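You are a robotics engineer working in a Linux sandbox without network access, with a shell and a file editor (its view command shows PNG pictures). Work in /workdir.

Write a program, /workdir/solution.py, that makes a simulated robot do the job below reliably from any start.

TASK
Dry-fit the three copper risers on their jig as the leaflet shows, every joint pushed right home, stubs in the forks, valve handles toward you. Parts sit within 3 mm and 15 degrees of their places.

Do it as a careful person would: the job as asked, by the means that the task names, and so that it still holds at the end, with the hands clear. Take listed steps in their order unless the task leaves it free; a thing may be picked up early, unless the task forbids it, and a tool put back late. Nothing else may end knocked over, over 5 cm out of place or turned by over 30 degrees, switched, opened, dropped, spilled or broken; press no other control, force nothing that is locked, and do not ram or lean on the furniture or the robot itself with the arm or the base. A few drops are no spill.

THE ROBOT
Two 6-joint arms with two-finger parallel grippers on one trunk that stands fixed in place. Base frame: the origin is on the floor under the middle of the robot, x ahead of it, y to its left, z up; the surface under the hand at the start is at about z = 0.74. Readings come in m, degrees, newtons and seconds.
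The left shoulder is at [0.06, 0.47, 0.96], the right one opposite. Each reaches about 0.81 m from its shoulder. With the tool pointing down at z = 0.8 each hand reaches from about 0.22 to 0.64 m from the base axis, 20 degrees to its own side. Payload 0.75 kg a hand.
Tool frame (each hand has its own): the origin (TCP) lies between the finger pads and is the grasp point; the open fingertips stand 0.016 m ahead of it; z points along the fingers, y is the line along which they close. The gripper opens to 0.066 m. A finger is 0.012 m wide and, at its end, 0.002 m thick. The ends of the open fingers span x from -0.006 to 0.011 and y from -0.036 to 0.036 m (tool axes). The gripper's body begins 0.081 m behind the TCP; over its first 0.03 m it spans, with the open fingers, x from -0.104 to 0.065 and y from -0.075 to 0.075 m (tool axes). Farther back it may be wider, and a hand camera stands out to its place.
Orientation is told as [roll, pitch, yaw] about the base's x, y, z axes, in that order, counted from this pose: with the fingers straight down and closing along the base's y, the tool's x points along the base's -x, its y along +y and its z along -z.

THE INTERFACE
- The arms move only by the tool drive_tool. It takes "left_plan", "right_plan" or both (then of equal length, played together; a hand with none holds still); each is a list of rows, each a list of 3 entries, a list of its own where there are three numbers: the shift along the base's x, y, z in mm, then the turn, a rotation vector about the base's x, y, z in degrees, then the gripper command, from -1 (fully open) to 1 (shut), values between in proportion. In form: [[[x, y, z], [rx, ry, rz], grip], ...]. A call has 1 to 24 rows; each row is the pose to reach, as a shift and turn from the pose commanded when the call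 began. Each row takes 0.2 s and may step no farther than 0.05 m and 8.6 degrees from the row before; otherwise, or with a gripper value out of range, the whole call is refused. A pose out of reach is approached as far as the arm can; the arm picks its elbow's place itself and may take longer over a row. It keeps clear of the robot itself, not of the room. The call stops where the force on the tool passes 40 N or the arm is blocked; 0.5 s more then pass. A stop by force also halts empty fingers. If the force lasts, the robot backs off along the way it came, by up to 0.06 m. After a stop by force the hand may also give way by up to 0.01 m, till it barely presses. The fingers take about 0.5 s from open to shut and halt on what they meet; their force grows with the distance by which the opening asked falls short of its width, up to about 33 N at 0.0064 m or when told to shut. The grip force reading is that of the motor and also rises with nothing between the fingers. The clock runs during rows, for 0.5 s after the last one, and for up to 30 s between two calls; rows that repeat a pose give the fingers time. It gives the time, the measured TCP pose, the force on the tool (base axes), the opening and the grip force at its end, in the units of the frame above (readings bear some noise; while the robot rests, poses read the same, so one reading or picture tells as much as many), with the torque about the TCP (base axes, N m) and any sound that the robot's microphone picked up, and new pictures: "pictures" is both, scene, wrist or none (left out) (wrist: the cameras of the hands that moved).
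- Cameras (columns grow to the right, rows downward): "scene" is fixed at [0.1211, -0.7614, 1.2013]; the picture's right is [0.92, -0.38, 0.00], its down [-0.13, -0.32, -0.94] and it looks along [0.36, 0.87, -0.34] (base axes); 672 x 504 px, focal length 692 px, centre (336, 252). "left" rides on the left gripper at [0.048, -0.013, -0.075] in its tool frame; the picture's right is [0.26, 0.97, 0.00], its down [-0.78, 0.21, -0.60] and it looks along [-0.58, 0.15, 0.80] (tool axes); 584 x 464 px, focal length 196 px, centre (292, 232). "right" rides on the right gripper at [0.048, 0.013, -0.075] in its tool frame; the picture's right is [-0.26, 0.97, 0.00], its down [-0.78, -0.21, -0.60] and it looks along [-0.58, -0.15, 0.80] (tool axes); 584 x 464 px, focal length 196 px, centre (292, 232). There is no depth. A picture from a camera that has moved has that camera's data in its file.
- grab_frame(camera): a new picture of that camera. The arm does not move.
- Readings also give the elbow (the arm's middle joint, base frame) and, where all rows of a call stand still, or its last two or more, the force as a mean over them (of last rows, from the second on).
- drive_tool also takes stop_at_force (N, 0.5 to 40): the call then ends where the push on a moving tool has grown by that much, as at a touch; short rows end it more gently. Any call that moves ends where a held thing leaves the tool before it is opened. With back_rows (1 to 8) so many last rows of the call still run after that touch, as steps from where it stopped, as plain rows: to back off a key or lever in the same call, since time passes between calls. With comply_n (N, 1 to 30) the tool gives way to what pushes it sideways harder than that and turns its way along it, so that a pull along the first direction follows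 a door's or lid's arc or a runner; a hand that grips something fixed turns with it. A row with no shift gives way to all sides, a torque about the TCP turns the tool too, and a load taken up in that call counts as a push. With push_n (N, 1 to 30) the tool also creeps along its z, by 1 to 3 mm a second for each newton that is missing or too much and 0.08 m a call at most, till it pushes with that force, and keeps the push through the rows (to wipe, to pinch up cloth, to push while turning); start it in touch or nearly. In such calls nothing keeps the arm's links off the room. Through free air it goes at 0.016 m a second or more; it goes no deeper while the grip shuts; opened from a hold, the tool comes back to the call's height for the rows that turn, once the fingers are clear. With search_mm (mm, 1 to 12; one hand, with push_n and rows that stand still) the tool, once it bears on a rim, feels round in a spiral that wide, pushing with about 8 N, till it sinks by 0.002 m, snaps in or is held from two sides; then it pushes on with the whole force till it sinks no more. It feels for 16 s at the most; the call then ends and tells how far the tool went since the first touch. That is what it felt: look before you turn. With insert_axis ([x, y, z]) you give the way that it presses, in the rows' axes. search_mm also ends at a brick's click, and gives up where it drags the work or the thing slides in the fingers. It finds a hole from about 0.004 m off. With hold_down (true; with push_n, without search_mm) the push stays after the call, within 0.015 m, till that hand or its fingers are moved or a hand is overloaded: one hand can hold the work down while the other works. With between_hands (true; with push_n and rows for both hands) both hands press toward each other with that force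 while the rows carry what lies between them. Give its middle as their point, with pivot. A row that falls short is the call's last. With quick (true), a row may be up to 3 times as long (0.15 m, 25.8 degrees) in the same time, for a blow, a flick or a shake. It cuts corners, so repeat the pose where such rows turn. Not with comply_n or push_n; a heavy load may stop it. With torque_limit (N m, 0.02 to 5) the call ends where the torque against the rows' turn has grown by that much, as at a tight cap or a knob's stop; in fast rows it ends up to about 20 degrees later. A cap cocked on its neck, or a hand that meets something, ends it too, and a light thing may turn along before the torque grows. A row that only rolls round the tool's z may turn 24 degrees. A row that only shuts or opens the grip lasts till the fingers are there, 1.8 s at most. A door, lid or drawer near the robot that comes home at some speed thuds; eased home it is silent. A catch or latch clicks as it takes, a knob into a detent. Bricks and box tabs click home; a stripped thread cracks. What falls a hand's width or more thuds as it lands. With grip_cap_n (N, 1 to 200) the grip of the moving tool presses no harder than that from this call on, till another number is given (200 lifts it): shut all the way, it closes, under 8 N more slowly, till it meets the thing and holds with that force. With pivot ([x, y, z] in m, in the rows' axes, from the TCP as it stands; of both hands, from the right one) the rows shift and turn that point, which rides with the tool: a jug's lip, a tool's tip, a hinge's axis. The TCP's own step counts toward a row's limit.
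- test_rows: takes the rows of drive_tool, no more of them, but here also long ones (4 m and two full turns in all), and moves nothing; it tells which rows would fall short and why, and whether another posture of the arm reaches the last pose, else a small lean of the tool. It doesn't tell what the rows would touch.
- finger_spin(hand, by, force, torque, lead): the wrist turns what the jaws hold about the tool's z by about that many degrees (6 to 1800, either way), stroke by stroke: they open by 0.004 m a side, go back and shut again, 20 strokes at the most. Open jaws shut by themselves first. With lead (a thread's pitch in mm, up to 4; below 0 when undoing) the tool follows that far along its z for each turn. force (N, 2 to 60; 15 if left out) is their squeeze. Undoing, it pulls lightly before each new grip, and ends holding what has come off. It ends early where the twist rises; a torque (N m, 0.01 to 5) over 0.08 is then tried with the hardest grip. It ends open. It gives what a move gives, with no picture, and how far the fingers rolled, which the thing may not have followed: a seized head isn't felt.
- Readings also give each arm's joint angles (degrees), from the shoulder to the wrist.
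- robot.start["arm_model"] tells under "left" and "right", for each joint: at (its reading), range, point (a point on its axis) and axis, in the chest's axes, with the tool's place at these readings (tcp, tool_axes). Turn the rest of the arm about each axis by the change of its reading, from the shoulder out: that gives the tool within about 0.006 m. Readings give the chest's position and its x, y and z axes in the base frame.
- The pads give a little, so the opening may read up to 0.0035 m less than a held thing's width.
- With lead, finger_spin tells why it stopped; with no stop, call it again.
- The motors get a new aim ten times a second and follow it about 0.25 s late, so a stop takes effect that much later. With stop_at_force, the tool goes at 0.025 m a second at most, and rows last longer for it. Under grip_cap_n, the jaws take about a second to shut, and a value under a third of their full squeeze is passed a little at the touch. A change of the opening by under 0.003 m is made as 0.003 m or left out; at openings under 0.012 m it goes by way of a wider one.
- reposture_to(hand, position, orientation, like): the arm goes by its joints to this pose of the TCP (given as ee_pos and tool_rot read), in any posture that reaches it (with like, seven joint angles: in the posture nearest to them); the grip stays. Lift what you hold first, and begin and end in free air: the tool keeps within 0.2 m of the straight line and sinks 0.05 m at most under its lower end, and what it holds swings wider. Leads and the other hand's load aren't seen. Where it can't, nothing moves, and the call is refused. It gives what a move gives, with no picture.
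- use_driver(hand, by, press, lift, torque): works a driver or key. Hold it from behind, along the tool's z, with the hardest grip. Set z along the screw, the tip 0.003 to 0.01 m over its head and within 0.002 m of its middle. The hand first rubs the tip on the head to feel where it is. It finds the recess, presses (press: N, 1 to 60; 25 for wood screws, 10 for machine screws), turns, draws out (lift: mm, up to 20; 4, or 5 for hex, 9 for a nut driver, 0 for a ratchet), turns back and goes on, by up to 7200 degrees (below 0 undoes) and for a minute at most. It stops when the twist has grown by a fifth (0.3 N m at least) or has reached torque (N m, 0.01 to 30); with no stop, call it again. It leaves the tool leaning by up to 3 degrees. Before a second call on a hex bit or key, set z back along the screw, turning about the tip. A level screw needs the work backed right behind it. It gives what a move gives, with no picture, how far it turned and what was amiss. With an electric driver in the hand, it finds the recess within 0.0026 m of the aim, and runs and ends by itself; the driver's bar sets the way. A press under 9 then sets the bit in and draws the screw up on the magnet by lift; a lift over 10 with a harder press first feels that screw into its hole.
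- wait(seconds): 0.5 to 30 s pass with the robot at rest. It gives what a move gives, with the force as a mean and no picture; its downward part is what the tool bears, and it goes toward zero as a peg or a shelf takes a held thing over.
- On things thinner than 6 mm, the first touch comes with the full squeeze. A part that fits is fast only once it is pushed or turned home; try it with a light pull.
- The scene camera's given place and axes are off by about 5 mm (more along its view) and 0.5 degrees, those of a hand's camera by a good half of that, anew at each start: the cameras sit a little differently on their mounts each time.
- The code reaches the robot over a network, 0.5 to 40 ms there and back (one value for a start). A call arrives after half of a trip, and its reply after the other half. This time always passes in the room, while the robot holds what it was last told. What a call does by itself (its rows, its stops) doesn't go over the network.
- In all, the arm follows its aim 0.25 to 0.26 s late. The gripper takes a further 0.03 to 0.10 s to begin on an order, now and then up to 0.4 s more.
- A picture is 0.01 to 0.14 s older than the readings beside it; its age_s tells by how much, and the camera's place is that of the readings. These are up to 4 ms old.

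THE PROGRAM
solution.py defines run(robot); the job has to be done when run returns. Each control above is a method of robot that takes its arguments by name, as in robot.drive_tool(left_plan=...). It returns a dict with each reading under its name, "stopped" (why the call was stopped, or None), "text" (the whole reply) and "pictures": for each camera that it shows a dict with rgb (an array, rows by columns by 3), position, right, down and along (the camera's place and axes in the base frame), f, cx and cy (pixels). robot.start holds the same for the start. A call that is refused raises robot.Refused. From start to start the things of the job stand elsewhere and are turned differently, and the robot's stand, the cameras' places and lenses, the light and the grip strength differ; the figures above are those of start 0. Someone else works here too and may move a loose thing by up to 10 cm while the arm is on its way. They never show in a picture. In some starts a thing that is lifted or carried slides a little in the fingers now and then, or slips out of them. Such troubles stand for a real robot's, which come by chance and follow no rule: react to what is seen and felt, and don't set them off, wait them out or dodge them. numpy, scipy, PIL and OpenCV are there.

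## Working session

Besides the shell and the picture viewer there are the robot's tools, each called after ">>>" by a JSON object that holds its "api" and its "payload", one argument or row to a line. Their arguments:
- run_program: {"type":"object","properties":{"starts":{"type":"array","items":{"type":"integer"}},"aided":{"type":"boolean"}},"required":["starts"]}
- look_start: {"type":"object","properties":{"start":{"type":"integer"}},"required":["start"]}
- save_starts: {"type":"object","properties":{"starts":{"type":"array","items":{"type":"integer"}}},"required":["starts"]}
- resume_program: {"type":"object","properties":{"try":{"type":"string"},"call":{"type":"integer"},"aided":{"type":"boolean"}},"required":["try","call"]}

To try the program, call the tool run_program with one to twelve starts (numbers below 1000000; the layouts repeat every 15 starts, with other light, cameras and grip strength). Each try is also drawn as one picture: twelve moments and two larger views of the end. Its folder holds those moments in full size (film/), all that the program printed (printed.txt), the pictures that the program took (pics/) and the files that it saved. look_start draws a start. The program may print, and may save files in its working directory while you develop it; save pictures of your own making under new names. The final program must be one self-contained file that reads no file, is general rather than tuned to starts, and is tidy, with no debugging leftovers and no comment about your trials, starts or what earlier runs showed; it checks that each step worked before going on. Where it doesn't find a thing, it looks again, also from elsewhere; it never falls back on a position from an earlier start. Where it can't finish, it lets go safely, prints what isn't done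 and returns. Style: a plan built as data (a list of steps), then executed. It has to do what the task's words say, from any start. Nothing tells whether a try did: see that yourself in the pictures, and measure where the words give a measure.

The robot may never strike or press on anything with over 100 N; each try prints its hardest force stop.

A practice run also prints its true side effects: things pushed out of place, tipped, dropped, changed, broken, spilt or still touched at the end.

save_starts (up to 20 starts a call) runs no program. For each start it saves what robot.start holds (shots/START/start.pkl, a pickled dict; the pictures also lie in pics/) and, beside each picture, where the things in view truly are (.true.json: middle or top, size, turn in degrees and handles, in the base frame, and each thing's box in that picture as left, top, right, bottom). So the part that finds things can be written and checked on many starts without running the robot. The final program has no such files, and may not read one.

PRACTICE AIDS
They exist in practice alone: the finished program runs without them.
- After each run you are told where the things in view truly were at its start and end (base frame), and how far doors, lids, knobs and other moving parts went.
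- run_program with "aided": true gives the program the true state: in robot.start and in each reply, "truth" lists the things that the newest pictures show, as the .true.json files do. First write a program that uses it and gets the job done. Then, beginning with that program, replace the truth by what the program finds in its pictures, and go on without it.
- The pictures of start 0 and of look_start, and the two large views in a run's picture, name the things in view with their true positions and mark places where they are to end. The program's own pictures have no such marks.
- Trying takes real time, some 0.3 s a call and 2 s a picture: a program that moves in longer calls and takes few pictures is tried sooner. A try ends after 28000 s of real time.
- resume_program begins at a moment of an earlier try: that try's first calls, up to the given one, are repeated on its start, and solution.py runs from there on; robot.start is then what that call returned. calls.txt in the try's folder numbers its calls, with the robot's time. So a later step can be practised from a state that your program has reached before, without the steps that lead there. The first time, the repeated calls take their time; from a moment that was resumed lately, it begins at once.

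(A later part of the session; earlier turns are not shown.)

```bash
cd /workdir; cat src/c_arms.py src/d_vision.py
```

```text
# ---------------------------------------------------------------- driving soft joints

STIFFNESS = np.array([95.0, 265, 300, 67, 120, 30])
FRICTION = np.radians([0.26, 0.09, 0.36, 0.08, 0.06, 0.27])
GEAR_LOSS = np.array([0, 0.53, 0, 0, 0, 0])
MOMENTS = (4.8, 2.7, 0.57)
NUDGE = np.radians([0, 0, 0, 0, 0, 2.0])
PARK = np.radians([0, -20, 100, 0, 80, 0])


class Arm:
    """One arm. `q` is where its joints truly stand, `aim` what the robot has been told, as it counts them."""

    def __init__(self, name, reading):
        self.name, self.sign = name, 1 if name == "right" else -1
        self.shoulder = np.array([0.06, -0.47 * self.sign, 0.96])
        self.offset, self.mount, self.excess = np.zeros((3, 6))
        self.opening, self.held, self.grip, self.grasp, self.bias = OPEN, None, None, None, np.eye(4)
        self.read(reading)
        self.aim = self.counted - self.sag(self.counted) + 0.4 * GEAR_LOSS * np.abs(self.sag(self.counted))
        picture = reading["pictures"][name]
        axes = Rotation.from_matrix(np.array([picture[key] for key in ("right", "down", "along")]).T).as_matrix()
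        self.lens = inv(self.read_pose) @ frame(axes, picture["position"])

    def read(self, reading):
        def get(key):
            return np.array(reading[f"{self.name}_{key}"], float)

        coarse = np.radians(get("joint angles"))[[0, 1, 3, 4, 5, 6]] * [self.sign, 1, 1, self.sign, 1, self.sign]
        R = Rotation.from_euler("xyz", get("tool_rot"), degrees=True).as_matrix() @ leaning(0, 0, 0)
        self.read_pose = frame(R, get("ee_pos"))
        self.counted = coarse
        J = self.jacobian(coarse) / np.array([0.1 * MM] * 3 + [0.04 * DEG] * 3)[:, None]
        miss = twist_between(self.pose(coarse), self.read_pose) / np.array([0.1 * MM] * 3 + [0.04 * DEG] * 3)
        self.counted = coarse + np.linalg.solve(J.T @ J + np.eye(6) / (0.04 * DEG) ** 2, J.T @ miss)
        self.width = float(get("width"))
        if self.held:
            self.held.T = self.pose() @ self.grip

    @property
    def q(self):
        return self.counted + self.offset

    def holds(self):
        """Whether the jaws still stand as wide as the part they took."""
        return bool(self.held) and abs(self.width + MM - self.held.shape.grasps.width[self.grasp]) < 3.5 * MM

    def pose(self, q=None):
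        return chain(self.shoulder, self.q if q is None else q)[0]

    def camera(self, q=None):
        return self.pose(q) @ twisted(self.lens, self.mount)

    def movers(self, q, opening, load=True):
        """The shapes of forearm, gripper and load, with their frames in the postures q."""
        T, points, axes = chain(self.shoulder, q)
        along, across = axes[..., 3, :], axes[..., 4, :]
        forearm = frame(np.stack([along, across, np.cross(along, across)], -1), points[..., 3, :])
        return hand(T, opening) + [(FOREARM, forearm)] + ([(self.held.shape, T @ self.grip)] if load and self.held else [])

    def things(self, q=None):
        return [Thing(self.name, shape, T) for shape, T in self.movers(self.q if q is None else q, self.width, False)]

    def solve(self, T):
        return inverse(self.shoulder, T)

    def jacobian(self, q, point=(0, 0, 0)):
        T, points, axes = chain(self.shoulder, q)
        return np.vstack([np.cross(axes, apply(T, point) - points).T, axes.T])

    def sag(self, q):
        """How far the arm's weight bends each joint."""
        T, points, axes = chain(self.shoulder, q)
        links = (points[..., 2, :] - points[..., 1, :], points[..., 3, :] - points[..., 2, :], T[..., :3, 2])
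        return sum(moment * (axes * np.cross(unit(link), -Z)[..., None, :]).sum(-1) * (np.arange(6) < joints)
                   for link, moment, joints in zip(links, MOMENTS, (2, 3, 6))) / STIFFNESS

    def friction(self, q):
        """How far each joint's aim has to lead it before it moves."""
        return FRICTION + GEAR_LOSS * np.abs(self.sag(q))

    def line(self, T):
        """Postures along the straight line to the tool frame T."""
        A = self.pose()
        x = twist_between(A, T)
        n = int(max(norm(x[:3]) / (8 * MM), norm(x[3:]) / (4 * DEG))) + 1
        path = self.solve(np.array([twisted(A, x * (i + 1) / n) for i in range(n)]))
        if not np.abs(np.diff(np.vstack([self.q, path]), axis=0)).max() < 45 * DEG:
            raise Trouble(f"the {self.name} arm cannot follow a straight line there")
        return path

    def trim(self, start, T, point, axis, slack):
        """A posture close by that puts a point of the tool as T does. Stiff joints stay put where they can."""
        across = np.eye(3) - np.outer(axis, axis)
        W = block_diag(across / (0.25 * MM) + np.outer(axis, axis) / slack, (across + 0.25 * np.outer(axis, axis)) / DEG)
        options = []
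        for moving in itertools.product((False, True), repeat=3):
            q, use = start.copy(), np.array(moving + (True,) * 3)
            for _ in range(3):
                A = self.pose(q)
                miss = W @ np.r_[apply(T, point) - apply(A, point), twist_between(A, T)[3:]]
                J = (W @ self.jacobian(q, point))[:, use]
                damping = 1 / (8 * DEG) ** 2
                step = np.linalg.solve(J.T @ J + damping * np.eye(use.sum()), J.T @ miss + damping * (start - q)[use])
                q[use] += step
            options.append((((miss - J @ step) ** 2).sum() + np.dot(moving, (1, 1, 2.5)), q))
        return min(options, key=lambda option: option[0])[1]

    def paced(self, path, pace):
        """Postures along a path, one for each row, that ease in and out."""
        knots = np.vstack([self.q, path])
        count = (np.abs(np.diff(knots, axis=0)).max(1) / (2 * DEG)).astype(int) + 1
        fine = np.vstack([knots[:1]] + [np.linspace(a, b, n + 1)[1:] for a, b, n in zip(knots, knots[1:], count)])
        T = self.pose(fine)
        steps = np.max([norm(np.diff(T[:, :3, 3], axis=0)) / pace,
                        norm(to_rotvec(T[1:, :3, :3] @ np.swapaxes(T[:-1, :3, :3], 1, 2))) / min(7 * DEG, pace / 0.15),
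                        np.abs(np.diff(fine, axis=0)).max(1) / (10 * DEG)], axis=0)
        s = np.r_[0, np.cumsum(steps + 1e-9)]
        n = int(s[-1] + min(s[-1], 1)) + 1
        speed = np.minimum(np.minimum(np.arange(1, n + 1) / 1.5, np.arange(n, 0, -1) / 2.5), 1)
        at = np.cumsum(speed) / speed.sum() * s[-1]
        return np.stack([np.interp(at, s, column) for column in fine.T], 1)

    def schedule(self, path, pace, push=None):
        """Aims that make the joints follow a path against their friction, and then exert a push or come to ease."""
        rows, slow = self.paced(path, pace), pace < 20 * MM
        driven = np.abs(rows - self.q).max(0) > 0.02 * DEG
        self.excess *= np.exp(-np.abs(rows - self.q).max() / (30 * DEG))
        lead = self.aim + self.sag(self.counted) - self.counted
        ease, friction, aims = np.where(driven, -self.excess, lead), self.friction(rows[-1]), []
        if push is not None:
            ease = ease + self.jacobian(rows[-1], push[1])[:3].T @ push[0] / STIFFNESS

        def add(q, way, rate, until=np.inf):
            nonlocal lead
            while True:
                gap = ease + friction * way * driven - lead
                lead = lead + gap / max(1, np.abs(gap).max() / rate)
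                aims.append(q - self.offset - self.sag(q - self.offset) + lead)
                if np.abs(gap).max() - rate <= until:
                    return

        way = np.sign(rows[0] - self.q)
        if slow and driven[1:3].any():
            add(self.q, way, 0.5 * DEG, 0.2 * DEG)
        for before, q in zip([self.q, *rows], rows):
            way = np.where(np.abs(q - before) > 1e-5, np.sign(q - before), way)
            add(q, way, 0.8 * DEG)
        if driven[:3].any():
            add(rows[-1], way, 0.5 * DEG, 0)
        if push is None:
            for nudge in (1, -1, 0):
                add(rows[-1], 0, 0.35 * DEG)
                aims[-1] += slow * nudge * NUDGE
        return np.array(aims), driven

    def stir(self, q, point, axis, radii):
        """Changes of aim that circle a point of the tool round an axis, by the joints that move easily."""
        J, ease = self.jacobian(q, point), np.array([0.25, 0, 0, 1, 1, 1])
        A = np.vstack([np.linalg.svd(axis[None])[2][1:] @ J[:3], 0.3 * axis @ J[:3], 0.02 * J[3:]]) * ease
        phase = np.arange(len(radii)) + RNG.uniform(0, 2 * np.pi)
        circle = np.c_[np.cos(phase), np.sin(phase)] * np.array(radii)[:, None] * MM
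        changes = ease * (np.linalg.solve(A.T @ A + 0.015 ** 2 * np.eye(6), A.T)[:, :2] @ circle.T).T
        return changes + (ease > 0) * np.clip(3 * np.diff(changes, axis=0, prepend=0), -FRICTION, FRICTION)


class Body:
    """Both arms, and the calls that move them."""

    def __init__(self, robot):
        self.robot = robot
        self.left, self.right = self.arms = [Arm(name, robot.start) for name in ("left", "right")]

    def other(self, arm):
        return self.left if arm is self.right else self.right

    def play(self, aims):
        """Send rows of aims to the robot."""
        count = max(map(len, aims.values()))
        for first in range(0, count, 24):
            plans = {}
            for arm, rows in aims.items():
                rows = rows[np.minimum(np.arange(first, min(first + 24, count)), len(rows) - 1)]
                origin, arm.aim = arm.pose(arm.aim), rows[-1].copy()
                twists = [twist_between(origin, T) for T in arm.pose(rows)]
                plans[arm.name + "_plan"] = [[(x[:3] / MM).tolist(), (x[3:] / DEG).tolist(), 1 - 2 * arm.opening / OPEN]
                                             for x in twists]
            reply = self.robot.drive_tool(**plans)
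            for arm in self.arms:
                arm.read(reply)
            stop = reply["stopped"] or next((key for key in reply if "out of reach" in key), None)
            if stop:
                for arm in aims:
                    arm.aim = arm.counted - (0 if "measured one" in stop else arm.sag(arm.counted))
                raise Trouble(stop)

    def move(self, paths, pace=30 * MM, free=True):
        """Follow joint paths at `pace` per row. Moves through free air teach how far the joints overshoot their goals."""
        plans = {arm: arm.schedule(path, pace) for arm, path in paths.items()}
        self.play({arm: aims for arm, (aims, _) in plans.items()})
        for arm, path in paths.items() if free else ():
            arm.excess += 0.35 * plans[arm][1] * np.clip(arm.q - np.atleast_2d(path)[-1], -0.6 * DEG, 0.6 * DEG)

    def slide(self, arm, T, pace=12 * MM, free=True):
        self.move({arm: arm.line(T)}, pace, free)

    def settle(self, arm, T, point, axis, within, slack):
        """Trim the arm till a point of the tool is where T puts it, `within` across an axis and `slack` along it."""
        for _ in range(4):
            miss, askew = apply(T, point) - apply(arm.pose(), point), norm(twist_between(arm.pose(), T)[3:])
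            if norm(np.cross(miss, axis)) < within and abs(miss @ axis) < slack and askew < 3 * DEG:
                return
            self.move({arm: arm.trim(arm.q, T, point, axis, slack)}, 4 * MM)

    def push(self, arm, T, axis, force, radii=()):
        """Move the held part against an axis to where the tool frame T puts it, add a force, then stir it."""
        tip = arm.grip[:3, 3]
        end = arm.trim(arm.q, T, tip, axis, 0.5 * MM)
        aims = arm.schedule([end], 2.5 * MM, (-force * axis, tip))[0]
        self.play({arm: np.vstack([aims, aims[-1] + arm.stir(end, tip, axis, (*radii, 0))])})

    def ease(self, arm):
        """Take the load off the joints where they stand."""
        self.play({arm: np.linspace(arm.aim, arm.counted - arm.sag(arm.counted), 4)[1:]})

    def set_jaws(self, arm, opening):
        arm.opening = opening
        self.play({arm: np.tile(arm.aim, (2, 1))})


# ---------------------------------------------------------------- pictures

CELL = 2.5 * MM
TONES = np.float32([[0.2, 1.6, 0.5], [0.2, -1.6, 0.5], [0.2, 0, -1]])


def project(T, focus, points):
    """Where a camera at T sees points, in pixels from the picture's centre."""
    local = placed(inv(T), points)
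    return focus * local[..., :2] / np.maximum(local[..., 2:], 1e-4)


def sample(image, pixels):
    flat = pixels.reshape(-1, 2).astype(np.float32)
    padded = np.pad(flat, ((0, -len(flat) % 1024), (0, 0))).reshape(-1, 1024, 2)
    values = cv2.remap(image, padded, None, cv2.INTER_LINEAR, borderMode=cv2.BORDER_REPLICATE)
    return values.reshape(-1, *image.shape[2:])[:len(flat)].reshape(pixels.shape[:-1] + image.shape[2:])


class View:
    """A hand camera's picture, where it was taken from, and the parts of the robot that stood in it."""

    def __init__(self, picture, arm, other):
        self.rgb, self.focus, self.centre = picture["rgb"], picture["f"], np.array([picture["cx"], picture["cy"]]) - 0.5
        self.arm, self.counted, self.T = arm, arm.counted, arm.camera()
        self.screens = arm.things()[1:3] + other.things()

    @cached_property
    def tones(self):
        return np.log(cv2.GaussianBlur(self.rgb.astype(np.float32), (0, 0), 0.6) + 20) @ TONES

    @property
    def eye(self):
        return self.T[:3, 3]

    def pixels(self, points):
        return project(self.T, self.focus, points) + self.centre

    def frames(self, points):
        return (np.abs(project(self.T, self.focus, points)) < self.centre - 4).all(-1)

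    def covered(self, things):
        """The pixels that show these things."""
        mask = np.zeros(self.rgb.shape[:2], np.uint8)
        for thing in things:
            for solid in thing.shape.solids:
                corners = apply(thing.T, solid.corners)
                if (apply(inv(self.T), corners)[:, 2] > 5 * MM).all():
                    cv2.fillConvexPoly(mask, cv2.convexHull(self.pixels(corners).clip(-3e4, 3e4).astype(np.int32)), 1)
        return mask

    @cached_property
    def unscreened(self):
        return 1 - cv2.dilate(self.covered(self.screens), np.ones((7, 7)))

    def like_most(self, mask, near, far):
        """How much each pixel is like the usual colour within a mask."""
        if mask.sum() < 200:
            return np.zeros(mask.shape, np.float32)
        apart = norm((self.tones - np.median(self.tones[mask][::7], axis=0)) * np.float32([0.2, 1, 1]))
        return np.clip((far - apart) / (far - near), 0, 1) * self.unscreened

    def from_above(self, image, T, size):
        """An image of this view, thrown on a chart of `size` cells in the xy plane of T."""
        K = np.array([[self.focus, 0, self.centre[0]], [0, self.focus, self.centre[1]], [0, 0, 1]])
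        H = K @ (inv(self.T) @ T)[:3, [1, 0, 3]] * (CELL, CELL, 1)
        ahead = H[2, 0] * np.arange(size[1]) + H[2, 1] * np.arange(size[0])[:, None] + H[2, 2] > 0.02
        return ahead * cv2.warpPerspective(np.float32(image), H, size[::-1], flags=cv2.INTER_LINEAR | cv2.WARP_INVERSE_MAP)

    def edges(self, thing, things, reach, step):
        """Search across a thing's visible outline: its points, their pixels per metre, and the edges near them."""
        points, directions = thing.shape.outline(thing.T, self.eye, step)
        seen = self.frames(points)
        for screens, grow in (([thing], -0.25 * MM), (self.screens, 1.5 * MM), ([t for t in things if t is not thing], 0)):
            if seen.any():
                seen[seen] = ~hidden(points[seen], self.eye, screens, grow)
        if seen.sum() < 3:
            return None
        points, at = points[seen], self.pixels(points[seen])
        along = unit(self.pixels(points + 1e-4 * directions[seen]) - at)
        across = along[:, ::-1] * (1, -1)
        gain = np.stack([((self.pixels(points + 1e-4 * e) - at) * across).sum(1) / 1e-4 for e in np.eye(3)], 1)
        steps = np.arange(-reach - 1, reach + 1.25, 0.5)
        line = at[:, None] + steps[:, None] * across[:, None]
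        tones = sum(sample(self.tones, line + k * along[:, None]) for k in (-1, 0, 1)) / 3
        slope = norm(tones[:, 2:] - tones[:, :-2])
        before, here, after = slope[:, :-2], slope[:, 1:-1], slope[:, 2:]
        peak = (here >= before) & (here > after)
        offsets = steps[2:-2] + peak * 0.25 * (before - after) / np.minimum(before - 2 * here + after, -1e-6)
        return points, gain, offsets, peak * here ** 2 / (here ** 2 + 0.06 ** 2)


def spread(axes, mm, degrees, lever=(0, 0, 0)):
    """Root of a frame's covariance: shifts along and turns about the axes, through a point at `lever` from it."""
    root = block_diag(axes * np.multiply(mm, MM), axes * np.multiply(degrees, DEG))
    root[:3, 3:] = np.cross(lever, root[3:, 3:].T).T
    return root


def fit(views, things, loose, landmarks=(), shaky=(1, 0.25), reach=15):
    """Move the loose things (each with its spread), and the views a little, till outlines lie on edges.

    Tells for each loose thing the share of its outline that was found.
    """
    movers = list(loose) + views
    roots = list(loose.values()) + [spread(np.eye(3), *shaky)] * len(views)
    starts, state = [m.T for m in movers], np.zeros(6 * len(movers))
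    slots = {m: slice(6 * i, 6 * i + 6) for i, m in enumerate(movers)}
    for span in (reach, 4):
        rows = []
        for view, thing in itertools.product(views, [*loose, *landmarks]):
            found = view.edges(thing, things, span, (1.5 if thing in loose else 4) * MM)
            if found:
                points, gain, offsets, weights = found
                J = np.zeros((len(points), len(state)))
                for m, sign in ((view, -1), (thing, 1)):
                    if m in slots:
                        J[:, slots[m]] = sign * np.c_[gain, np.cross(points - m.T[:3, 3], gain)] @ roots[movers.index(m)]
                rows.append((J, offsets, weights, np.full(len(J), movers.index(thing) if thing in loose else -1), [view] * len(J)))
        if not rows:
            return dict.fromkeys(loose, 0)
        J, offsets, weights, owner, seer = map(np.concatenate, zip(*rows))

        def relax(step, use, part, blurs):
            j, o, w, step = J[use], offsets[use], weights[use], step.copy()
            for blur in blurs:
                misses = o - (j @ step)[:, None]
                pull = w * np.exp(-0.5 * (misses / blur) ** 2)
                total = pull.sum(1)
                scaled = j[:, part].T * (0.5 / (total + 0.2))
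                H = (scaled * total) @ j[:, part] + np.eye(len(scaled))
                step[part] += np.linalg.solve(H, scaled @ (pull * misses).sum(1) - (state + step)[part])
            return np.log1p(5 * total.clip(max=1)).sum() - ((state + step)[part] ** 2).sum(), step, total

        step = relax(0 * state, owner < 0, slice(None), (2, 2, 1.5, 1.5, 1, 1) if span == reach else (1,))[1]
        for i, thing in enumerate(loose if span == reach else ()):
            use, shifts = owner == i, np.arange(-span, span + 0.1, 0.25)
            use &= use.cumsum() % (use.sum() // 1000 + 1) == 0
            merit = np.log1p(5 * (weights[use, :, None] * np.exp(-0.3 * (offsets[use, :, None] - shifts) ** 2)).max(1))
            for trusted in (None, *views) if len(views) == 2 else (None,):
                j = J[use & (seer == trusted)][:, slots[thing]]
                guesses, scatter = np.tile(step, (1200, 1)), np.linalg.cholesky(np.linalg.inv(np.eye(6) + 0.1 * j.T @ j))
                guesses[1:, slots[thing]] += 1.4 * RNG.normal(size=(1199, 6)) @ scatter.T
                at = np.clip(np.rint((guesses @ J[use].T + span) * 4), 0, len(shifts) - 1).astype(int)
                score = merit[np.arange(use.sum()), at].sum(1) - (guesses ** 2).sum(1)
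                step = max((relax(guess, use, slots[thing], (1.5, 1.5, 1, 1, 0.8, 0.8, 0.8))
                            for guess in [step, *guesses[np.argsort(-score)[:8]]]), key=lambda result: result[0])[1]
        _, step, total = relax(step, owner > -2, slice(None), (1, 1, 0.8, 0.8, 0.7, 0.7))
        state = state + step
        for m, start, root in zip(movers, starts, roots):
            m.T = twisted(start, root @ state[slots[m]])
    return {thing: total[owner == i].clip(max=1).sum() / ((owner == i).sum() + 5) for i, thing in enumerate(loose)}
```

```bash
cd /workdir; cat src/f_plan.py src/g_job.py
```

```text
# ---------------------------------------------------------------- planning

BERTH = 14 * MM
GAPE = 11 * MM
BACK_OFF = 40 * MM
CLEARING, DETOUR = 9, 4


def route(arm, goal, things):
    """Postures that lead to the goal clear of the things: the shortest sound path through a random road map."""
    ends = np.array([arm.q, goal])
    tips, opening = arm.pose(ends)[:, :3, 3], max(arm.width, 0)
    leeway = clearance(arm.movers(ends, opening), things, BERTH) - 1.5 * MM

    def sound(q):
        need = (leeway + 0.15 * norm(arm.pose(q)[:, None, :3, 3] - tips)).min(1).clip(max=BERTH - 2 * MM)
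        return clearance(arm.movers(q, opening), things, BERTH) >= need

    def between(a, b):
        travel = norm(np.diff(arm.pose(np.linspace(a, b, 6))[:, :3, 3], axis=0)).sum() + 0.12 * np.abs(b - a)[3:].max()
        return np.linspace(a, b, int(travel / (9 * MM)) + 2)

    if sound(between(*ends)).all():
        return between(*ends)[1:]
    share = np.clip(RNG.uniform(-0.4, 1.4, (240, 1)), 0, 1)
    share = np.clip(share + RNG.normal(size=(240, 6)) * share * (1 - share), 0, 1)
    T = arm.pose(ends[0] + share * (ends[1] - ends[0]))
    up, back, inward = RNG.uniform(0, 1, (3, 240, 1)) ** 2 * np.array([0.22, 0.12, 0.16])[:, None, None]
    nodes = arm.solve(shift(up * Z - back * T[:, :3, 2] + inward * unit(arm.shoulder - T[:, :3, 3]) * (1, 1, 0)) @ T)
    nodes = np.vstack([nodes[np.isfinite(strain(nodes))], PARK])
    nodes = np.vstack([ends, nodes[sound(nodes)]])
    lengths = norm((nodes[:, None] - nodes) * (0.5, 0.5, 0.35, 0.15, 0.2, 0.1)) + 0.02
    lengths[0, 1] = lengths[1, 0] = 0
    checked = set()
    for _ in range(150):
        previous, path = dijkstra(lengths, indices=1, return_predecessors=True)[1], [0]
        if previous[0] < 0:
            break
        while path[-1] != 1:
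            path.append(previous[path[-1]])
        for edge in set(zip(path, path[1:])) - checked:
            if sound(between(*nodes[list(edge)])).all():
                checked.add(edge)
            else:
                lengths[edge] = lengths[edge[::-1]] = 0
                lengths[list(edge)] *= 1.02
        if checked.issuperset(zip(path, path[1:])):
            return np.vstack([between(nodes[a], nodes[b])[1:] for a, b in zip(path, path[1:])])
    return None


class Station:
    """Where a part is taken or left: the poses it may have there, and the shifts by which it comes and goes.

    A pose may cost something, and may have a skew: the jaws then shut askew and swing the part round the hold.
    `fixed` things must not be touched; `movable` ones can be cleared away first, at a price.
    `care` prices a stretched arm, which moves less exactly.
    """

    def __init__(self, kind, poses, way, bench, fixed, movable, costs=0.0, skews=0.0, care=0):
        self.kind, self.poses, self.way, self.bench, self.fixed, self.movable = kind, poses, way, bench, fixed, movable
        self.care = care
        self.costs, self.skews, self.tables = costs + np.zeros(len(poses)), skews + np.zeros(len(poses)), {}

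    def tools(self, grasps, poses):
        """Tool frames and the jaws' openings, for pairs of grasp and pose numbers."""
        grasps, skews, poses = self.kind.grasps[grasps], self.skews[poses], self.poses[poses]
        T = poses @ grasps.tool
        if skews.any():
            holds = placed(poses, grasps.middle)
            T = frame(turn(2, skews), holds) @ shift(-holds) @ T
        return T, (grasps.width + 11 * MM * np.abs(np.sin(skews))) / np.cos(skews) + GAPE

    def stops(self, grasps, poses):
        """The same on the whole way in and out."""
        T, openings = self.tools(grasps, poses)
        return (np.vstack([T @ shift(-back * BACK_OFF * Z) for back in (0, 0.4, 1)] + [shift(offset) @ T for offset in self.way]),
                np.concatenate([openings] * 3 + [self.kind.grasps.width[grasps]] * len(self.way)))

    @cached_property
    def pairs(self):
        """The pairs of grasp and pose that keep the hand off the bench, their tool frames and their costs."""
        upward = self.kind.grasps.tool[:, :3, 2] @ self.poses[:, 2, :3].T
        grasps, poses = np.nonzero(upward < 0.35)
        T, openings = self.tools(grasps, poses)
        height = lowest(inv(self.bench) @ T, openings)
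        keep = height > 0
        return grasps[keep], poses[keep], T[keep], (self.costs[poses] + 2 * np.clip(1 - height / (4 * MM), 0, 1) ** 2)[keep]

    def table(self, arm):
        """Cost of each grasp at each pose, by reach alone at first, and which have been checked for room."""
        if arm not in self.tables:
            grasps, poses, T, costs = self.pairs
            near = norm(T[:, :3, 3] - HAND * T[:, :3, 2] - arm.shoulder) < UPPER + FORE
            cost = np.full((len(self.kind.grasps), len(self.poses)), np.inf)
            q = arm.solve(T[near])
            cost[grasps[near], poses[near]] = costs[near] + strain(q) + self.care * (25 * DEG / (q[:, 2] - CRANK)) ** 2
            self.tables[arm] = cost, np.zeros(cost.shape, bool)
        return self.tables[arm]

    def check(self, arm, grasps):
        """Add the cost of the way and of tight room to the best poses of some grasps."""
        cost, checked = self.table(arm)
        grasps, poses = np.repeat(grasps, min(3, len(self.poses))), np.argsort(cost[grasps], 1, "stable")[:, :3].ravel()
        fresh = ~checked[grasps, poses] & np.isfinite(cost[grasps, poses])
        grasps, poses = grasps[fresh], poses[fresh]
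        if fresh.any():
            T, openings = self.stops(grasps, poses)
            q = arm.solve(T)
            strains, movers = strain(q).reshape(-1, len(grasps)), arm.movers(np.nan_to_num(q), openings, False)
            cost[grasps, poses] += strains.max(0) - strains[0] + 6 * np.clip(np.nan_to_num(
                np.ptp(q.reshape(-1, len(grasps), 6), axis=0).max(1)) - 35 * DEG, 0, None)
            for things, least, price in ((self.fixed, -2 * MM, np.inf), (self.movable, MM, CLEARING)):
                room = clearance(movers, things, 7 * MM).reshape(-1, len(grasps)).min(0)
                cost[grasps, poses] += np.where(room > least, 5 * (1 - room / (7 * MM)) ** 3, price)
            checked[grasps, poses] = True


class Visit:
    """A hand's call at a station: the part's pose, the tool's frame, the jaws' opening, its sweep and what lies in it."""

    def __init__(self, station, arm, grasp, pose):
        pair = np.array([grasp]), np.array([pose])
        (self.tool,), (self.opening,) = station.tools(*pair)
        T, openings = station.stops(*pair)
        movers = arm.movers(arm.solve(T), openings, False)
        self.pose, self.way = station.poses[pose], station.way
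        self.sweep = np.vstack([placed(frames[:, None], shape.bunches.mean(1)).reshape(-1, 3) for shape, frames in movers])
        self.blockers = [thing for thing in station.movable if clearance(movers, [thing], 2 * MM).min() <= 1 * MM]


Move = namedtuple("Move", "cost arm grasp visits")


def bound(arms, stations, merit):
    return min((merit + sum(station.table(arm)[0].min(1) for station in stations)).min() for arm in arms)


def choose_grasp(arms, stations, merit, limit=np.inf):
    """The cheapest arm and grasp that serve all the stations, if cheaper than the limit."""
    best = None
    for arm in sorted(arms, key=lambda arm: bound([arm], stations, merit)):
        tables = [station.table(arm) for station in stations]
        while True:
            total = merit + sum(cost.min(1) for cost, _ in tables)
            order = np.argsort(total)[:min(16, (total < limit).sum())]
            if not len(order):
                break
            grasp = order[0]
            poses = [cost[grasp].argmin() for cost, _ in tables]
            unchecked = [station for station, (_, checked), pose in zip(stations, tables, poses) if not checked[grasp, pose]]
            if not unchecked:
                visits = [Visit(station, arm, grasp, pose) for station, pose in zip(stations, poses)]
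                limit, best = total[grasp], Move(total[grasp], arm, grasp, visits)
                break
            unchecked[0].check(arm, order)
    return best


def viewpoints(arm, probes, things, screens, taste, distances, count=50000):
    """Postures from which the camera sees the probes well, the best first. `taste` prices the directions toward the eye."""
    spot, lens = probes.mean(0), twisted(arm.lens, arm.mount)
    way, far = unit(RNG.normal(size=(count, 3))), np.exp(RNG.uniform(*np.log(distances), count))
    eyes = spot + way * far[:, None]
    R = leaning(*RNG.uniform((-180, 0, -180), (180, 105, 180), (count, 3)).T * DEG)
    sight = lens[:3, :3] @ unit(np.c_[RNG.uniform(-0.8, 0.8, count), RNG.uniform(-0.8, 0.2, count), np.ones(count)]).T
    R = swing((R @ sight.T[..., None])[..., 0], -way) @ R
    T = frame(R, eyes - R @ lens[:3, 3])
    q = arm.solve(T)
    cost = strain(q) + taste(way) + (far / distances[0]) ** 2 + 0.15 * norm(np.nan_to_num(q) - arm.q)
    order, found = np.argsort(cost)[:np.isfinite(cost).sum()], []
    for batch in np.array_split(order[:2400], 16):
        if not len(batch) or len(found) > 3 and cost[batch[0]] > min(found)[0]:
            break
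        room = clearance(arm.movers(q[batch], arm.width), things, 25 * MM)
        batch, room = batch[room > 10 * MM], room[room > 10 * MM]
        local = placed(inv(T[batch])[:, None], probes)
        unseen = (hidden(probes + 0 * local, eyes[batch, None], screens) | hidden(local, lens[:3, 3], fingers(arm.width), 3 * MM)
                  | (np.abs(project(lens, 1, local)) > (1.3, 1.05)).any(-1))
        found += zip(cost[batch] + 8 * unseen.mean(1) + (1 - room / (25 * MM)) ** 2, batch)
    return [q[i] for _, i in sorted(found)[:4]]


# ---------------------------------------------------------------- the plan

Step = namedtuple("Step", "part riser base")

PLAN = [
    Step("medium tube", "cold", "flange"), Step("medium tube", "hot", "flange"), Step("medium tube", "return", "flange"),
    Step("tee", "cold", "medium tube"), Step("tee", "hot", "medium tube"), Step("elbow", "return", "medium tube"),
    Step("long tube", "cold", "tee"), Step("long tube", "hot", "tee"), Step("long tube", "return", "elbow"),
    Step("cap", "cold", "long tube"), Step("cap", "hot", "long tube"), Step("cap", "return", "long tube"),
    Step("short tube", "cold", "tee"), Step("short tube", "hot", "tee"),
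    Step("blue valve", "cold", "short tube"), Step("red valve", "hot", "short tube"),
    Step("arrester", "cold", "blue valve"), Step("arrester", "hot", "red valve"),
]

# First views of the left hand (x, y, z in cm; azimuth, tilt, roll in degrees); the right hand mirrors them.
SURVEY = [(34, 18, 93, -30, 5, 0), (45, 27, 93, 20, 30, -60), (42, 14, 93, 5, 55, 0), (36, -2, 93, -20, 40, -40),
          (52, 8, 94, -15, 58, -150), (54, 22, 94, 10, 50, -160), (43, 2, 93, -55, 35, 120), (33, 8, 93, -50, 15, 90),
          (50, 8, 93, -85, 60, 0), (44, 0, 96, -75, 80, -20)]
# Stretches of the bench to look over, from the jig (mm), and the room that things not yet seen may take.
ZONES = [(-230, 290), (-210, 150), (-70, 140), (-40, 270), (70, 220), (60, 50), (40, -170), (-200, -170), (-190, 0)]
UNSEEN = Shape(box((200, 900), (-900, 900), (700, 860), False),
               Hull([(x, y, z) for x, z in ((560, 740), (900, 740), (900, 1100), (770, 1100)) for y in (-900, 900)], False))
CLUTTER = Shape(box((-312, 200), (-400, 400), (-BOARD, 66), False))


def is_level(T):
    return abs(T[2, 2]) < 0.5


def ring(radius, z=0):
    return turn(2, np.arange(6) * np.pi / 3)[:, :, 0] * radius + z * Z


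# ---------------------------------------------------------------- knowing the bench

class Surveyor(Body):
    """Keeps the map: the fixtures, the loose parts, and the mounted ones with their places, by riser and name."""

    def __init__(self, robot):
        super().__init__(robot)
        self.fixtures, self.loose, self.mounted, self.places = [Thing("bench", UNSEEN, np.eye(4))], [], {}, {}

    def things(self, *but):
        return [thing for thing in [*self.fixtures, *self.mounted.values(), *self.loose] if thing not in but]

    def go(self, arm, *goals):
        """Move to the first of these postures to which there is a clear way."""
        for q in goals * 3:
            path = route(arm, q, self.things(arm.held) + self.other(arm).things())
            if path is not None:
                return self.move({arm: path})
        raise Trouble(f"the {arm.name} arm finds no clear way")

    def park(self, *arms):
        for arm in arms:
            if np.abs(arm.q - PARK).max() > 5 * DEG:
                self.go(arm, PARK)

    def look(self, arm):
        return View(self.robot.grab_frame(camera=arm.name)["pictures"][arm.name], arm, self.other(arm))

    def photograph(self):
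        self.move({arm: PARK for arm in self.arms})
        views = []
        for arm in self.arms:
            for x, y, z, azimuth, tilt, roll in SURVEY:
                R = leaning(-arm.sign * azimuth * DEG, tilt * DEG, -arm.sign * roll * DEG)
                self.go(arm, arm.solve(frame(R, np.array([x, -arm.sign * y, z]) / 100)))
                views.append(self.look(arm))
            self.park(arm)
        return views

    def furnish(self, jig, points):
        self.jig, self.bench = Thing("jig", JIG, jig), jig @ shift(-BOARD * MM * Z)
        self.fixtures = [Thing("bench", BENCH, jig), self.jig, Thing("plinth", PLINTH, np.eye(4)),
                         Thing("leaflet", LEAFLET, find_leaflet(points, jig))]
        self.fixtures += [Thing("furniture", shape, jig) for shape in (RACK, CRADLE, *NEIGHBOURS)]
        for riser, place in FLANGES.items():
            self.places[riser, "flange"] = jig @ place
            self.mounted[riser, "flange"] = Thing("flange", FLANGE, self.places[riser, "flange"])
        for part, riser, base in PLAN:
            self.places[riser, part] = self.places[riser, base] @ outlet(base, part)
        self.landmarks = [self.jig, *self.mounted.values()]

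    def missing(self):
        have = Counter(thing.name for thing in self.things())
        return list((Counter(step.part for step in PLAN) - have).elements())

    def scout(self, spots, slant):
        """Look down on spots of the bench, each from a direction taken by chance."""
        views, clutter = [], Thing("clutter", CLUTTER, self.jig.T)
        self.fixtures.append(clutter)
        for spot in spots:
            arm, wish = self.left if spot[1] > 0 else self.right, unit(Z + slant * ring(1)[RNG.integers(6)])
            try:
                self.park(self.other(arm))
                self.go(arm, *viewpoints(arm, spot + ring(70 * MM), self.things(), self.things(clutter),
                                         lambda way: 8 * (1 - way @ wish), (0.16, 0.25)))
                views.append(self.look(arm))
            except Trouble:
                continue
        self.fixtures.remove(clutter)
        return views

    def search(self, views=(), near=None):
        """Find the missing parts: near a spot, if there is one to suspect, then all over the bench."""
        views, zones = list(views), apply(self.bench, np.c_[ZONES, np.full(len(ZONES), 10)] * MM)
        rounds = [(zones, 0.2, near is not None), (zones, 0.7, near is not None), (zones, 0.7, True)]
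        if near is not None:
            rounds[1] = rounds[0]
            rounds[0] = (np.r_[near[:2], BENCH_HEIGHT + 10 * MM] + ring(50 * MM)[[0, 2, 3, 5]], 0.5, True)
        for spots, slant, anyhow in rounds:
            views += self.scout(spots, slant)
            chart = Chart(views, self.jig.T)
            self.loose = [part for part in self.loose if not chart.lacks(part)]
            self.loose += find_parts(chart, self.missing(), self.things(), anyhow)
            if not self.missing():
                break
        self.park(*self.arms)

    def survey(self):
        views = self.photograph()
        points = calibrate(self.arms, views)
        self.furnish(find_jig(views), points)
        self.search(views)


# ---------------------------------------------------------------- choosing what to do

class Planner(Surveyor):
    """Finds grasps, and places on the bench to change them."""

    def station(self, part, poses, way, built, **options):
        fixed = self.fixtures[1:] + [thing for thing in built or self.mounted.values() if thing is not part]
        return Station(part.shape, poses, way, self.bench, fixed, [thing for thing in self.loose if thing is not part], **options)

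    def resting(self, part, T, built=None, skews=(0,)):
        """The station of a part that rests at T."""
        kind, spins = part.shape, np.zeros(1)
        poses = shift(max(-apply(inv(self.bench) @ T, kind.skin)[:, 2].min(), 0) * Z) @ T @ kind.likenesses
        if kind.spins_freely(T):
            spins, skews = np.arange(0, 360, 10) * DEG, (0,)
        elif kind.round:
            spins = np.add.outer((0, 180), np.arange(-20, 21, 10) if len(skews) > 1 else (-10, 0, 10)).ravel() * DEG
            poses = poses @ frame(turn(2, np.arctan2(poses[:, 2, 1], poses[:, 2, 0])))
        poses = (poses[:, None] @ frame(turn(2, spins))).reshape(-1, 4, 4)
        poses, skews = np.tile(poses, (len(skews), 1, 1)), np.repeat(skews, len(poses)) * DEG
        return self.station(part, poses, [15 * MM * Z, 45 * MM * Z], built, skews=skews, costs=7 * np.abs(skews))

    def source(self, part, built=None):
        """The station of a loose part. A tube that lies far off may be taken askew where it has room to swing."""
        skews, others = [0], self.things(part)
        far = min(norm(part.middle - arm.shoulder) for arm in self.arms) > 0.64
        for skew in (-45, -30, -15, 15, 30, 45) if far and "tube" in part.name else ():
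            swung = Thing("", part.shape, frame(turn(2, 0.6 * skew * DEG), part.middle + 2 * MM * Z) @ shift(-part.middle) @ part.T)
            skews += [skew] * (not overlap(swung, others, 2 * MM))
        return self.resting(part, part.T, built, skews)

    def target(self, part, step, built=None):
        """The station at a step's joint. A stub comes down into its fork, and the jaws close level on what lies level."""
        place = self.places[step.riser, step.part]
        poses = place @ frame(turn(2, np.arange(0, 360, 6) * DEG if part.shape.round else np.zeros(1)))
        axis, up = place[:3, 2] * MM, self.bench[:3, 2] * MM
        if not is_level(place):
            return self.station(part, poses, [-axis, 14 * axis, 28 * axis], built, care=4)
        way = [-6 * axis, 17 * axis, 18 * axis + 24 * up if step.part == "long tube" else 28 * axis]
        return self.station(part, poses, way, built, costs=(20 if step.part == "long tube" else 3) * poses[:, 2, 1] ** 2, care=4)

    def built_before(self, step):
        """The flanges and the parts that are to be in place before a step."""
        return self.landmarks[1:] + [Thing(name, KINDS[name], self.places[riser, name]) for name, riser, _ in PLAN[:PLAN.index(step)]]

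    def free_spots(self, part, shunned):
        """Roomy spots in front of the jig, off the sweep of the shunned visits: to the left, in the middle and to the right."""
        x, y = grid(np.arange(-270, -140, 10), np.arange(-220, 290, 10))
        spots = apply(self.bench, np.c_[x, y, 0 * x] * MM)
        room = np.min([thing.shape.distance(apply(inv(thing.T), spots + 5 * MM * Z)) for thing in self.things(part)[1:]]
                      + [norm((spots[:, None] + 40 * MM * Z - visit.sweep) * (1, 1, 0.6)).min(1) - 25 * MM for visit in shunned]
                      + [(x + 330) * MM], 0)
        merit = np.minimum(room, norm(part.shape.half) + 45 * MM) - 0.1 * np.abs(spots[:, 0] - 0.38)
        sides = np.digitize(spots[:, 1], (-0.06, 0.08)) + 9 * (room < norm(part.shape.half) + 8 * MM)
        return [spots[sides == side][merit[sides == side].argmax()] for side in range(3) if side in sides]

    def stages(self, part, built=None, shunned=()):
        """The stations where a part may be set down."""
        rests = part.shape.rests[:2 if abs(part.T[2, 2]) < 0.9 or part.name == "tee" else 1]
        return [self.resting(part, frame(self.bench[:3, :3] @ turn(2, yaw * DEG), spot) @ rest, built)
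                for spot in self.free_spots(part, shunned) for rest in rests
                for yaw in range(0, 1 if part.shape.spins_freely(rest) else 180 if "tube" in part.name else 360, 20)]

    def staging(self, part, step, limit=np.inf, shunned=()):
        """The best move that sets a part down where it can be taken for its step, or failing that, anywhere."""
        kind, built = part.shape, self.built_before(step)
        source, stages, target = self.source(part), self.stages(part, built, shunned), self.target(part, step, built)
        onward, best = [(target, kind.joining)] + ([] if limit < np.inf else [(None, 0)]), None
        if not choose_grasp(self.arms, [source], kind.carrying, limit):
            return None
        for goal, merit in onward:
            bounds = [bound(self.arms, [source, stage], kind.carrying) + (goal and bound(self.arms, [stage, goal], merit) or 0)
                      for stage in stages]
            for i in np.argsort(bounds)[:12]:
                if bounds[i] < limit:
                    second = choose_grasp(self.arms, [stages[i], goal], merit, limit) if goal else Move(20, None, None, None)
                    first = second and choose_grasp(self.arms, [source, stages[i]], kind.carrying, limit - second.cost)
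                    if first:
                        best = first._replace(cost=first.cost + second.cost)
                        limit = best.cost
            if best:
                return best
        return None

    def next_move(self, step):
        """The part to take for a step, the move, and whether that move goes to the joint."""
        parts = [part for part in self.loose if part.name == step.part]
        if not parts:
            raise Missing(f"no {step.part} is to be found")
        target, best, limit = self.target(parts[0], step), None, np.inf
        for part in parts:
            target = self.target(part, step) if self.crowds_jig(part) or self.crowds_jig(parts[0]) else target
            move = choose_grasp(self.arms, [self.source(part), target], part.shape.joining, limit)
            if move:
                best, limit = (part, move, True), move.cost
        ideal = choose_grasp(self.arms, [target], parts[0].shape.joining)
        if not ideal:
            raise Trouble(f"no hand can reach the {step.riser} riser with a {step.part}")
        for part in parts:
            move = limit - DETOUR > ideal.cost + 1.5 and self.staging(part, step, limit - DETOUR)
            if move:
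                best, limit = (part, move, False), move.cost + DETOUR
        if not best:
            raise Trouble(f"no hand can take a {step.part}")
        return best

    def crowds_jig(self, part):
        x, y, _ = apply(inv(self.jig.T), part.middle)
        return x > -0.14 and abs(y) < 0.3

    def last_use(self, part):
        return [step for step in PLAN if step.part == part.name][-1]

    def shut_in(self, part):
        """Whether the risers will make a part much harder to take by the time it is needed."""
        now, later = (choose_grasp(self.arms, [self.source(part, built)], part.shape.carrying)
                      for built in (None, self.built_before(self.last_use(part))))
        return bool(now) and (not later or later.cost > now.cost + 2)
```

```bash
cd /workdir; cat dev/trial.py dev/rig.py dev/ed.py; ls runs/036_start0 | head -30; ls runs/036_start0 | wc -l
```

```text
from rig import *
import glob,copy
TN={'medium cut':'medium tube','long cut':'long tube','short cut':'short tube','tee':'tee','elbow':'elbow','end cap':'cap','red-':'red valve','blue-':'blue valve','arrester':'arrester'}
def kind_of(t): return next((v for k,v in TN.items() if k in t['name']),t['name'])
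def fact(t): c=np.array(t['centre'])*1e3; return f"{kind_of(t)[:4]}({c[0]:.0f},{c[1]:.0f},{c[2]:.0f} t{t['tilt']} y{t['yaw']:.0f})"
def facts(j,riser):
    p=j.places[riser,'flange'][:3,3]
    return ' '.join(fact(t) for t in sorted(j.robot.seen,key=lambda t:t['centre'][2]) if abs(t['centre'][1]-p[1])<.025 and abs(t['centre'][0]-p[0]+.05)<.09 and t['centre'][2]>.785)
def near(j,p):
    T=[t for t in j.robot.seen if kind_of(t)==p.name]
    return fact(min(T,key=lambda t:norm(np.array(t['centre'])-p.middle))) if T else ''
def off(j,key):
    p=j.mounted[key]; P=j.places[key]; d=(p.middle-apply(P,p.shape.middle))/MM; w=twist_between(P,p.T)[3:]/DEG
    return f"{key[1][:4]}[{d[0]:.1f} {d[1]:.1f} {d[2]:.1f}|{w[0]:.0f} {w[1]:.0f} {w[2]:.0f}]"
def wrap(name,before=None,after=None):
    f=getattr(Job,name)
    def g(j,*a,**k):
        if before: before(j,*a,**k)
        r=f(j,*a,**k)
        if after: after(j,r,*a,**k)
        return r
    setattr(Job,name,g)
LAST={}
_fit=sol.fit
def fit(views,things,loose,*a,**k):
    who=sys._getframe(1).f_code.co_name
    if who in('measure','sights','gauge'):
        s=LAST['spy']; V=[copy.copy(v) for v in views]
        for v in V: v.rgb=cv2.imencode('.png',v.rgb,[cv2.IMWRITE_PNG_COMPRESSION,1])[1]; v.arm=None
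        os.makedirs('fits',exist_ok=True); dump((V,things,loose,a,k,s.seen),f'fits/{s.n:04d}_{who}.pkl')
    r=_fit(views,things,loose,*a,**k); LAST.update(views=views,things=list(things)+[t for t in loose if t not in things],shares=r); return r
sol.fit=fit
def snap(j,tag,P,size=150):
    V=LAST['views']; sheet([crop(v,LAST['things'],P,size,3) for v in V[:4]],min(len(V),4),f'{j.robot.n:04d}_{tag}.jpg')
def sh(): return ' '.join(f'{x:.2f}' for x in LAST['shares'].values())
def m_after(j,seat,arm,step,pose,doubt):
    part=arm.held; b=(apply(arm.bias,part.T[:3,3])-part.T[:3,3])/MM
    x=None if seat is None else (inv(frame(swing(Z,seat[:3,2]),seat[:3,3]))@part.T)
    G=part.shape.grasps.tool[arm.grasp]; s=twist_between(inv(G),arm.grip)
    j.robot.say('  meas',None if x is None else f'{(x[:3,3]/MM).round(1)} tilt {angle_between(x[:3,2],Z)/DEG:.0f}',sh(),'bias',b.round(1),'slip',(s[:3]/MM).round(1),(s[3:]/DEG).round(),off(j,(step.riser,step.base)),facts(j,step.riser))
    T=part.T; part.T=inv(arm.bias)@T; snap(j,'m',pose[:3,3]); part.T=T
wrap('measure',after=m_after)
wrap('advance',after=lambda j,r,arm,seat,out,force,radii=():j.robot.say(f'     push to {out/MM:.1f} {force}N -> {r/MM:.1f} aside {apart(arm.held.T,seat)[1]/MM:.1f}',j.robot.last[arm.name+'_wrist_force']))
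wrap('hover',after=lambda j,r,arm,seat,out,lift=0:j.robot.say('     hover',(np.array(apart(arm.held.T,shift(lift*Z)@seat))/MM).round(1)))
wrap('take',before=lambda j,part,m:j.robot.say('take',told(j,part,m)),after=lambda j,r,part,m:j.robot.say('  width',m.arm.width))
def s_before(j,arm,part): LAST['was']=part.T
def s_after(j,r,arm,part):
    d=twist_between(LAST['was'],part.T); j.robot.say('  sight',r,sh(),(d[:3]/MM).round(1),(d[3:]/DEG).round(),(part.middle/MM).round(1),near(j,part)); snap(j,'s',part.middle,200)
wrap('sights',s_before,s_after)
wrap('set_down',after=lambda j,r,arm,v:j.robot.say('  set down'))
wrap('recover',before=lambda j,t:j.robot.say('RECOVER',t,[f.name for f in traceback.extract_tb(t.__traceback__) if f.name!='g']),after=lambda j,r,t:checkpoint(j,f'recovered, missing {j.missing()}'))
def w_after(j,r,arm,step,visit,spent=()):
    w=j.other(arm).camera()[:3,3]-visit.pose[:3,3]; w0=apply(visit.tool,EYE)-visit.pose[:3,3]
    j.robot.say(f'  watch d{norm(w)/MM:.0f} axis{angle_between(w,visit.pose[:3,2])/DEG:.0f} own{angle_between(w,w0)/DEG:.0f}')
wrap('watch',after=w_after)
def g_after(j,r,keys,views):
    j.robot.say('  gauge',' '.join(f'{off(j,k)}{r[k]:.2f}' for k in keys),facts(j,keys[-1][0])); snap(j,'g',j.mounted[keys[-1]].middle,220)
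wrap('gauge',after=g_after)
def checkpoint(j,tag): dump(j,f'cp{j.robot.n:04d}.pkl'); j.robot.say('==',tag,f'clock {j.robot.last["clock"]:.0f} cpu {time.process_time():.0f}')
wrap('mount',after=lambda j,r,step:checkpoint(j,f'{step.riser} {step.part}'))
wrap('survey',after=lambda j,r:checkpoint(j,f'survey jig {j.jig.T[:3,3]/MM} missing {j.missing()}'))
def trial(robot,body,cp=None):
    s=LAST['spy']=Spy(robot)
    if cp: j=load(cp,s); s.n=int(cp[-8:-4])
    else: j=Job(s)
    try: body(j)
    except Exception: s.say(traceback.format_exc()); checkpoint(j,'crash')
    finally: s.close()
import pickle,sys,time,traceback,os
import numpy as np, cv2
import sol
from sol import *
np.set_printoptions(suppress=True,linewidth=220,precision=2)
SHAPES={**KINDS,**{k:v for k,v in vars(sol).items() if isinstance(v,Shape)},**{f'n{i}':v for i,v in enumerate(NEIGHBOURS)},'f0':FINGERS[0],'f1':FINGERS[1]}
NAMES={id(v):k for k,v in SHAPES.items()}
def dump(o,f):
    class P(pickle.Pickler):
        def persistent_id(s,x): return 'robot' if isinstance(x,Spy) else NAMES.get(id(x))
    with open(f,'wb') as h: P(h).dump(o)
def load(f,robot=None):
    class U(pickle.Unpickler):
        def persistent_load(s,k): return robot if k=='robot' else SHAPES.get(k,PLINTH)
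    with open(f,'rb') as h: o=U(h).load()
    for x in (o if isinstance(o,tuple) else [o]):
        if isinstance(x,Body): x.robot=robot
    return o
def _state(v): return {k:x for k,x in v.__dict__.items() if k not in('tones','unscreened')}
Thing.landmark=property(lambda t:t.name in('jig','flange'),lambda t,v:None)
View.__getstate__=_state
class Spy:
    "logs every call"
    def __init__(s,robot):
        s.robot=robot; s.Refused=robot.Refused; s.start=robot.start; s.t0=time.time()
        s.n=0; s.last=s.start; s.seen=s.start.get('truth',[]); s.out=open('exp.txt','w'); s.log=[]
    def __getattr__(s,name):
        def call(**k):
            r=getattr(s.robot,name)(**k); s.n+=1; s.seen=r.get('truth') or s.seen
            s.log.append((name,k,{a:b for a,b in r.items() if a!='pictures'}))
            if 'left_ee_pos' in r: s.last=r
            snd=[l for l in r['text'].split('\n') if any(w in l for w in ('sound','click','thud','heard','stopped','reach','left the'))]
            if snd: s.say('   !!',snd)
            return r
        return call
    def say(s,*a): print(f'[{s.n} {time.time()-s.t0:.0f}s]',*a,file=s.out,flush=True)
    def truth(s,name,p):
        T=[t for t in s.seen if name in t['name']]
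        if not T: return None
        t=min(T,key=lambda t:np.linalg.norm(np.array(t['centre'])-p)); return t['centre'],t['tilt'],t['yaw']
    def save(s,o,name): dump(o,f'{name}.pkl'); s.say('checkpoint',name)
    def close(s): pickle.dump(s.log,open('log.pkl','wb')); s.out.close()
def draw(v,things,scale=2,col=(0,255,255)):
    im=cv2.resize(v.rgb[...,::-1],None,fx=scale,fy=scale,interpolation=cv2.INTER_CUBIC)
    for t in things:
        e=(t.landmark or isinstance(t.shape,Kind)) and v.edges(t,things,1,1.5*MM)
        if e:
            for u in ((v.pixels(e[0])+.5)*scale).astype(int): im[u[1],u[0]]=col
    return im
def crop(v,things,P,size=130,scale=4):
    u=np.clip(v.pixels(P).astype(int)-size//2,0,[584-size,464-size])*scale
    return draw(v,things,scale)[u[1]:u[1]+size*scale,u[0]:u[0]+size*scale]
def sheet(ims,cols,out='/workdir/tmp/m.png',scale=1):
    ims=list(ims)
    while len(ims)%cols: ims.append(np.zeros_like(ims[0]))
    cv2.imwrite(out,cv2.resize(np.vstack([np.hstack(ims[i:i+cols]) for i in range(0,len(ims),cols)]),None,fx=scale,fy=scale,interpolation=cv2.INTER_AREA))
def full(v,things,scale=1.3):
    im=cv2.resize(v.rgb[...,::-1],None,fx=scale,fy=scale,interpolation=cv2.INTER_CUBIC)
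    for t in things:
        e=(t.landmark or isinstance(t.shape,Kind)) and v.edges(t,things,1,2.5*MM)
        if e:
            for u in ((v.pixels(e[0])+.5)*scale).astype(int): im[u[1]:u[1]+2,u[0]:u[0]+2]=(255,255,0) if t.landmark else (255,0,255)
    return im
def rel(j,p): return (apply(inv(j.jig.T),p)/MM).round().astype(int).tolist()
def tool(T):
    z=T[:3,2]; az=np.arctan2(z[1],z[0]); tilt=np.arccos(-z[2]); R=leaning(az,tilt,0).T@T[:3,:3]
    return f"az{az/DEG:.0f}/t{tilt/DEG:.0f}/r{np.arctan2(R[1,0],R[0,0])/DEG:.0f}"
def told(j,part,m):
    g=part.shape.grasps[m.grasp]; v=m.visits[-1]
    return f"{part.name}@{rel(j,part.middle)[:2]} {m.arm.name[0].upper()} c{m.cost:.1f} hold{(g.middle/MM).round().astype(int).tolist()} d{norm(g.middle-g.tool[:3,3])/MM:.0f} "+' > '.join(tool(v.tool) for v in m.visits)+(f' STAGE{rel(j,apply(v.pose,part.shape.middle))}' if len(v.way)==2 else '')+''.join(f' BLOCK {b.name}' for v in m.visits for b in v.blockers)
def sub(p,*pairs):
    p='/workdir/'+p; s=open(p).read()
    for a,b in zip(pairs[::2],pairs[1::2]):
        assert a in s,(p,a); s=s.replace(a,b)
    open(p,'w').write(s)
def between(p,a,b,new):
    p='/workdir/'+p; s=open(p).read(); i=s.index(a); k=s.index(b,i) if b else len(s)
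    open(p,'w').write(s[:i]+new+s[k:])
0593_s.jpg
0606_s.jpg
0613_m.jpg
0617_m.jpg
0626_m.jpg
0636_m.jpg
0644_m.jpg
0647_m.jpg
0654_m.jpg
0660_m.jpg
0662_m.jpg
0670_m.jpg
0677_m.jpg
0682_m.jpg
0691_m.jpg
0700_m.jpg
0714_m.jpg
0723_m.jpg
0727_m.jpg
0733_m.jpg
0743_m.jpg
0749_m.jpg
0757_m.jpg
0763_m.jpg
0768_m.jpg
0775_m.jpg
0782_m.jpg
0786_m.jpg
0796_m.jpg
0808_m.jpg
74
```

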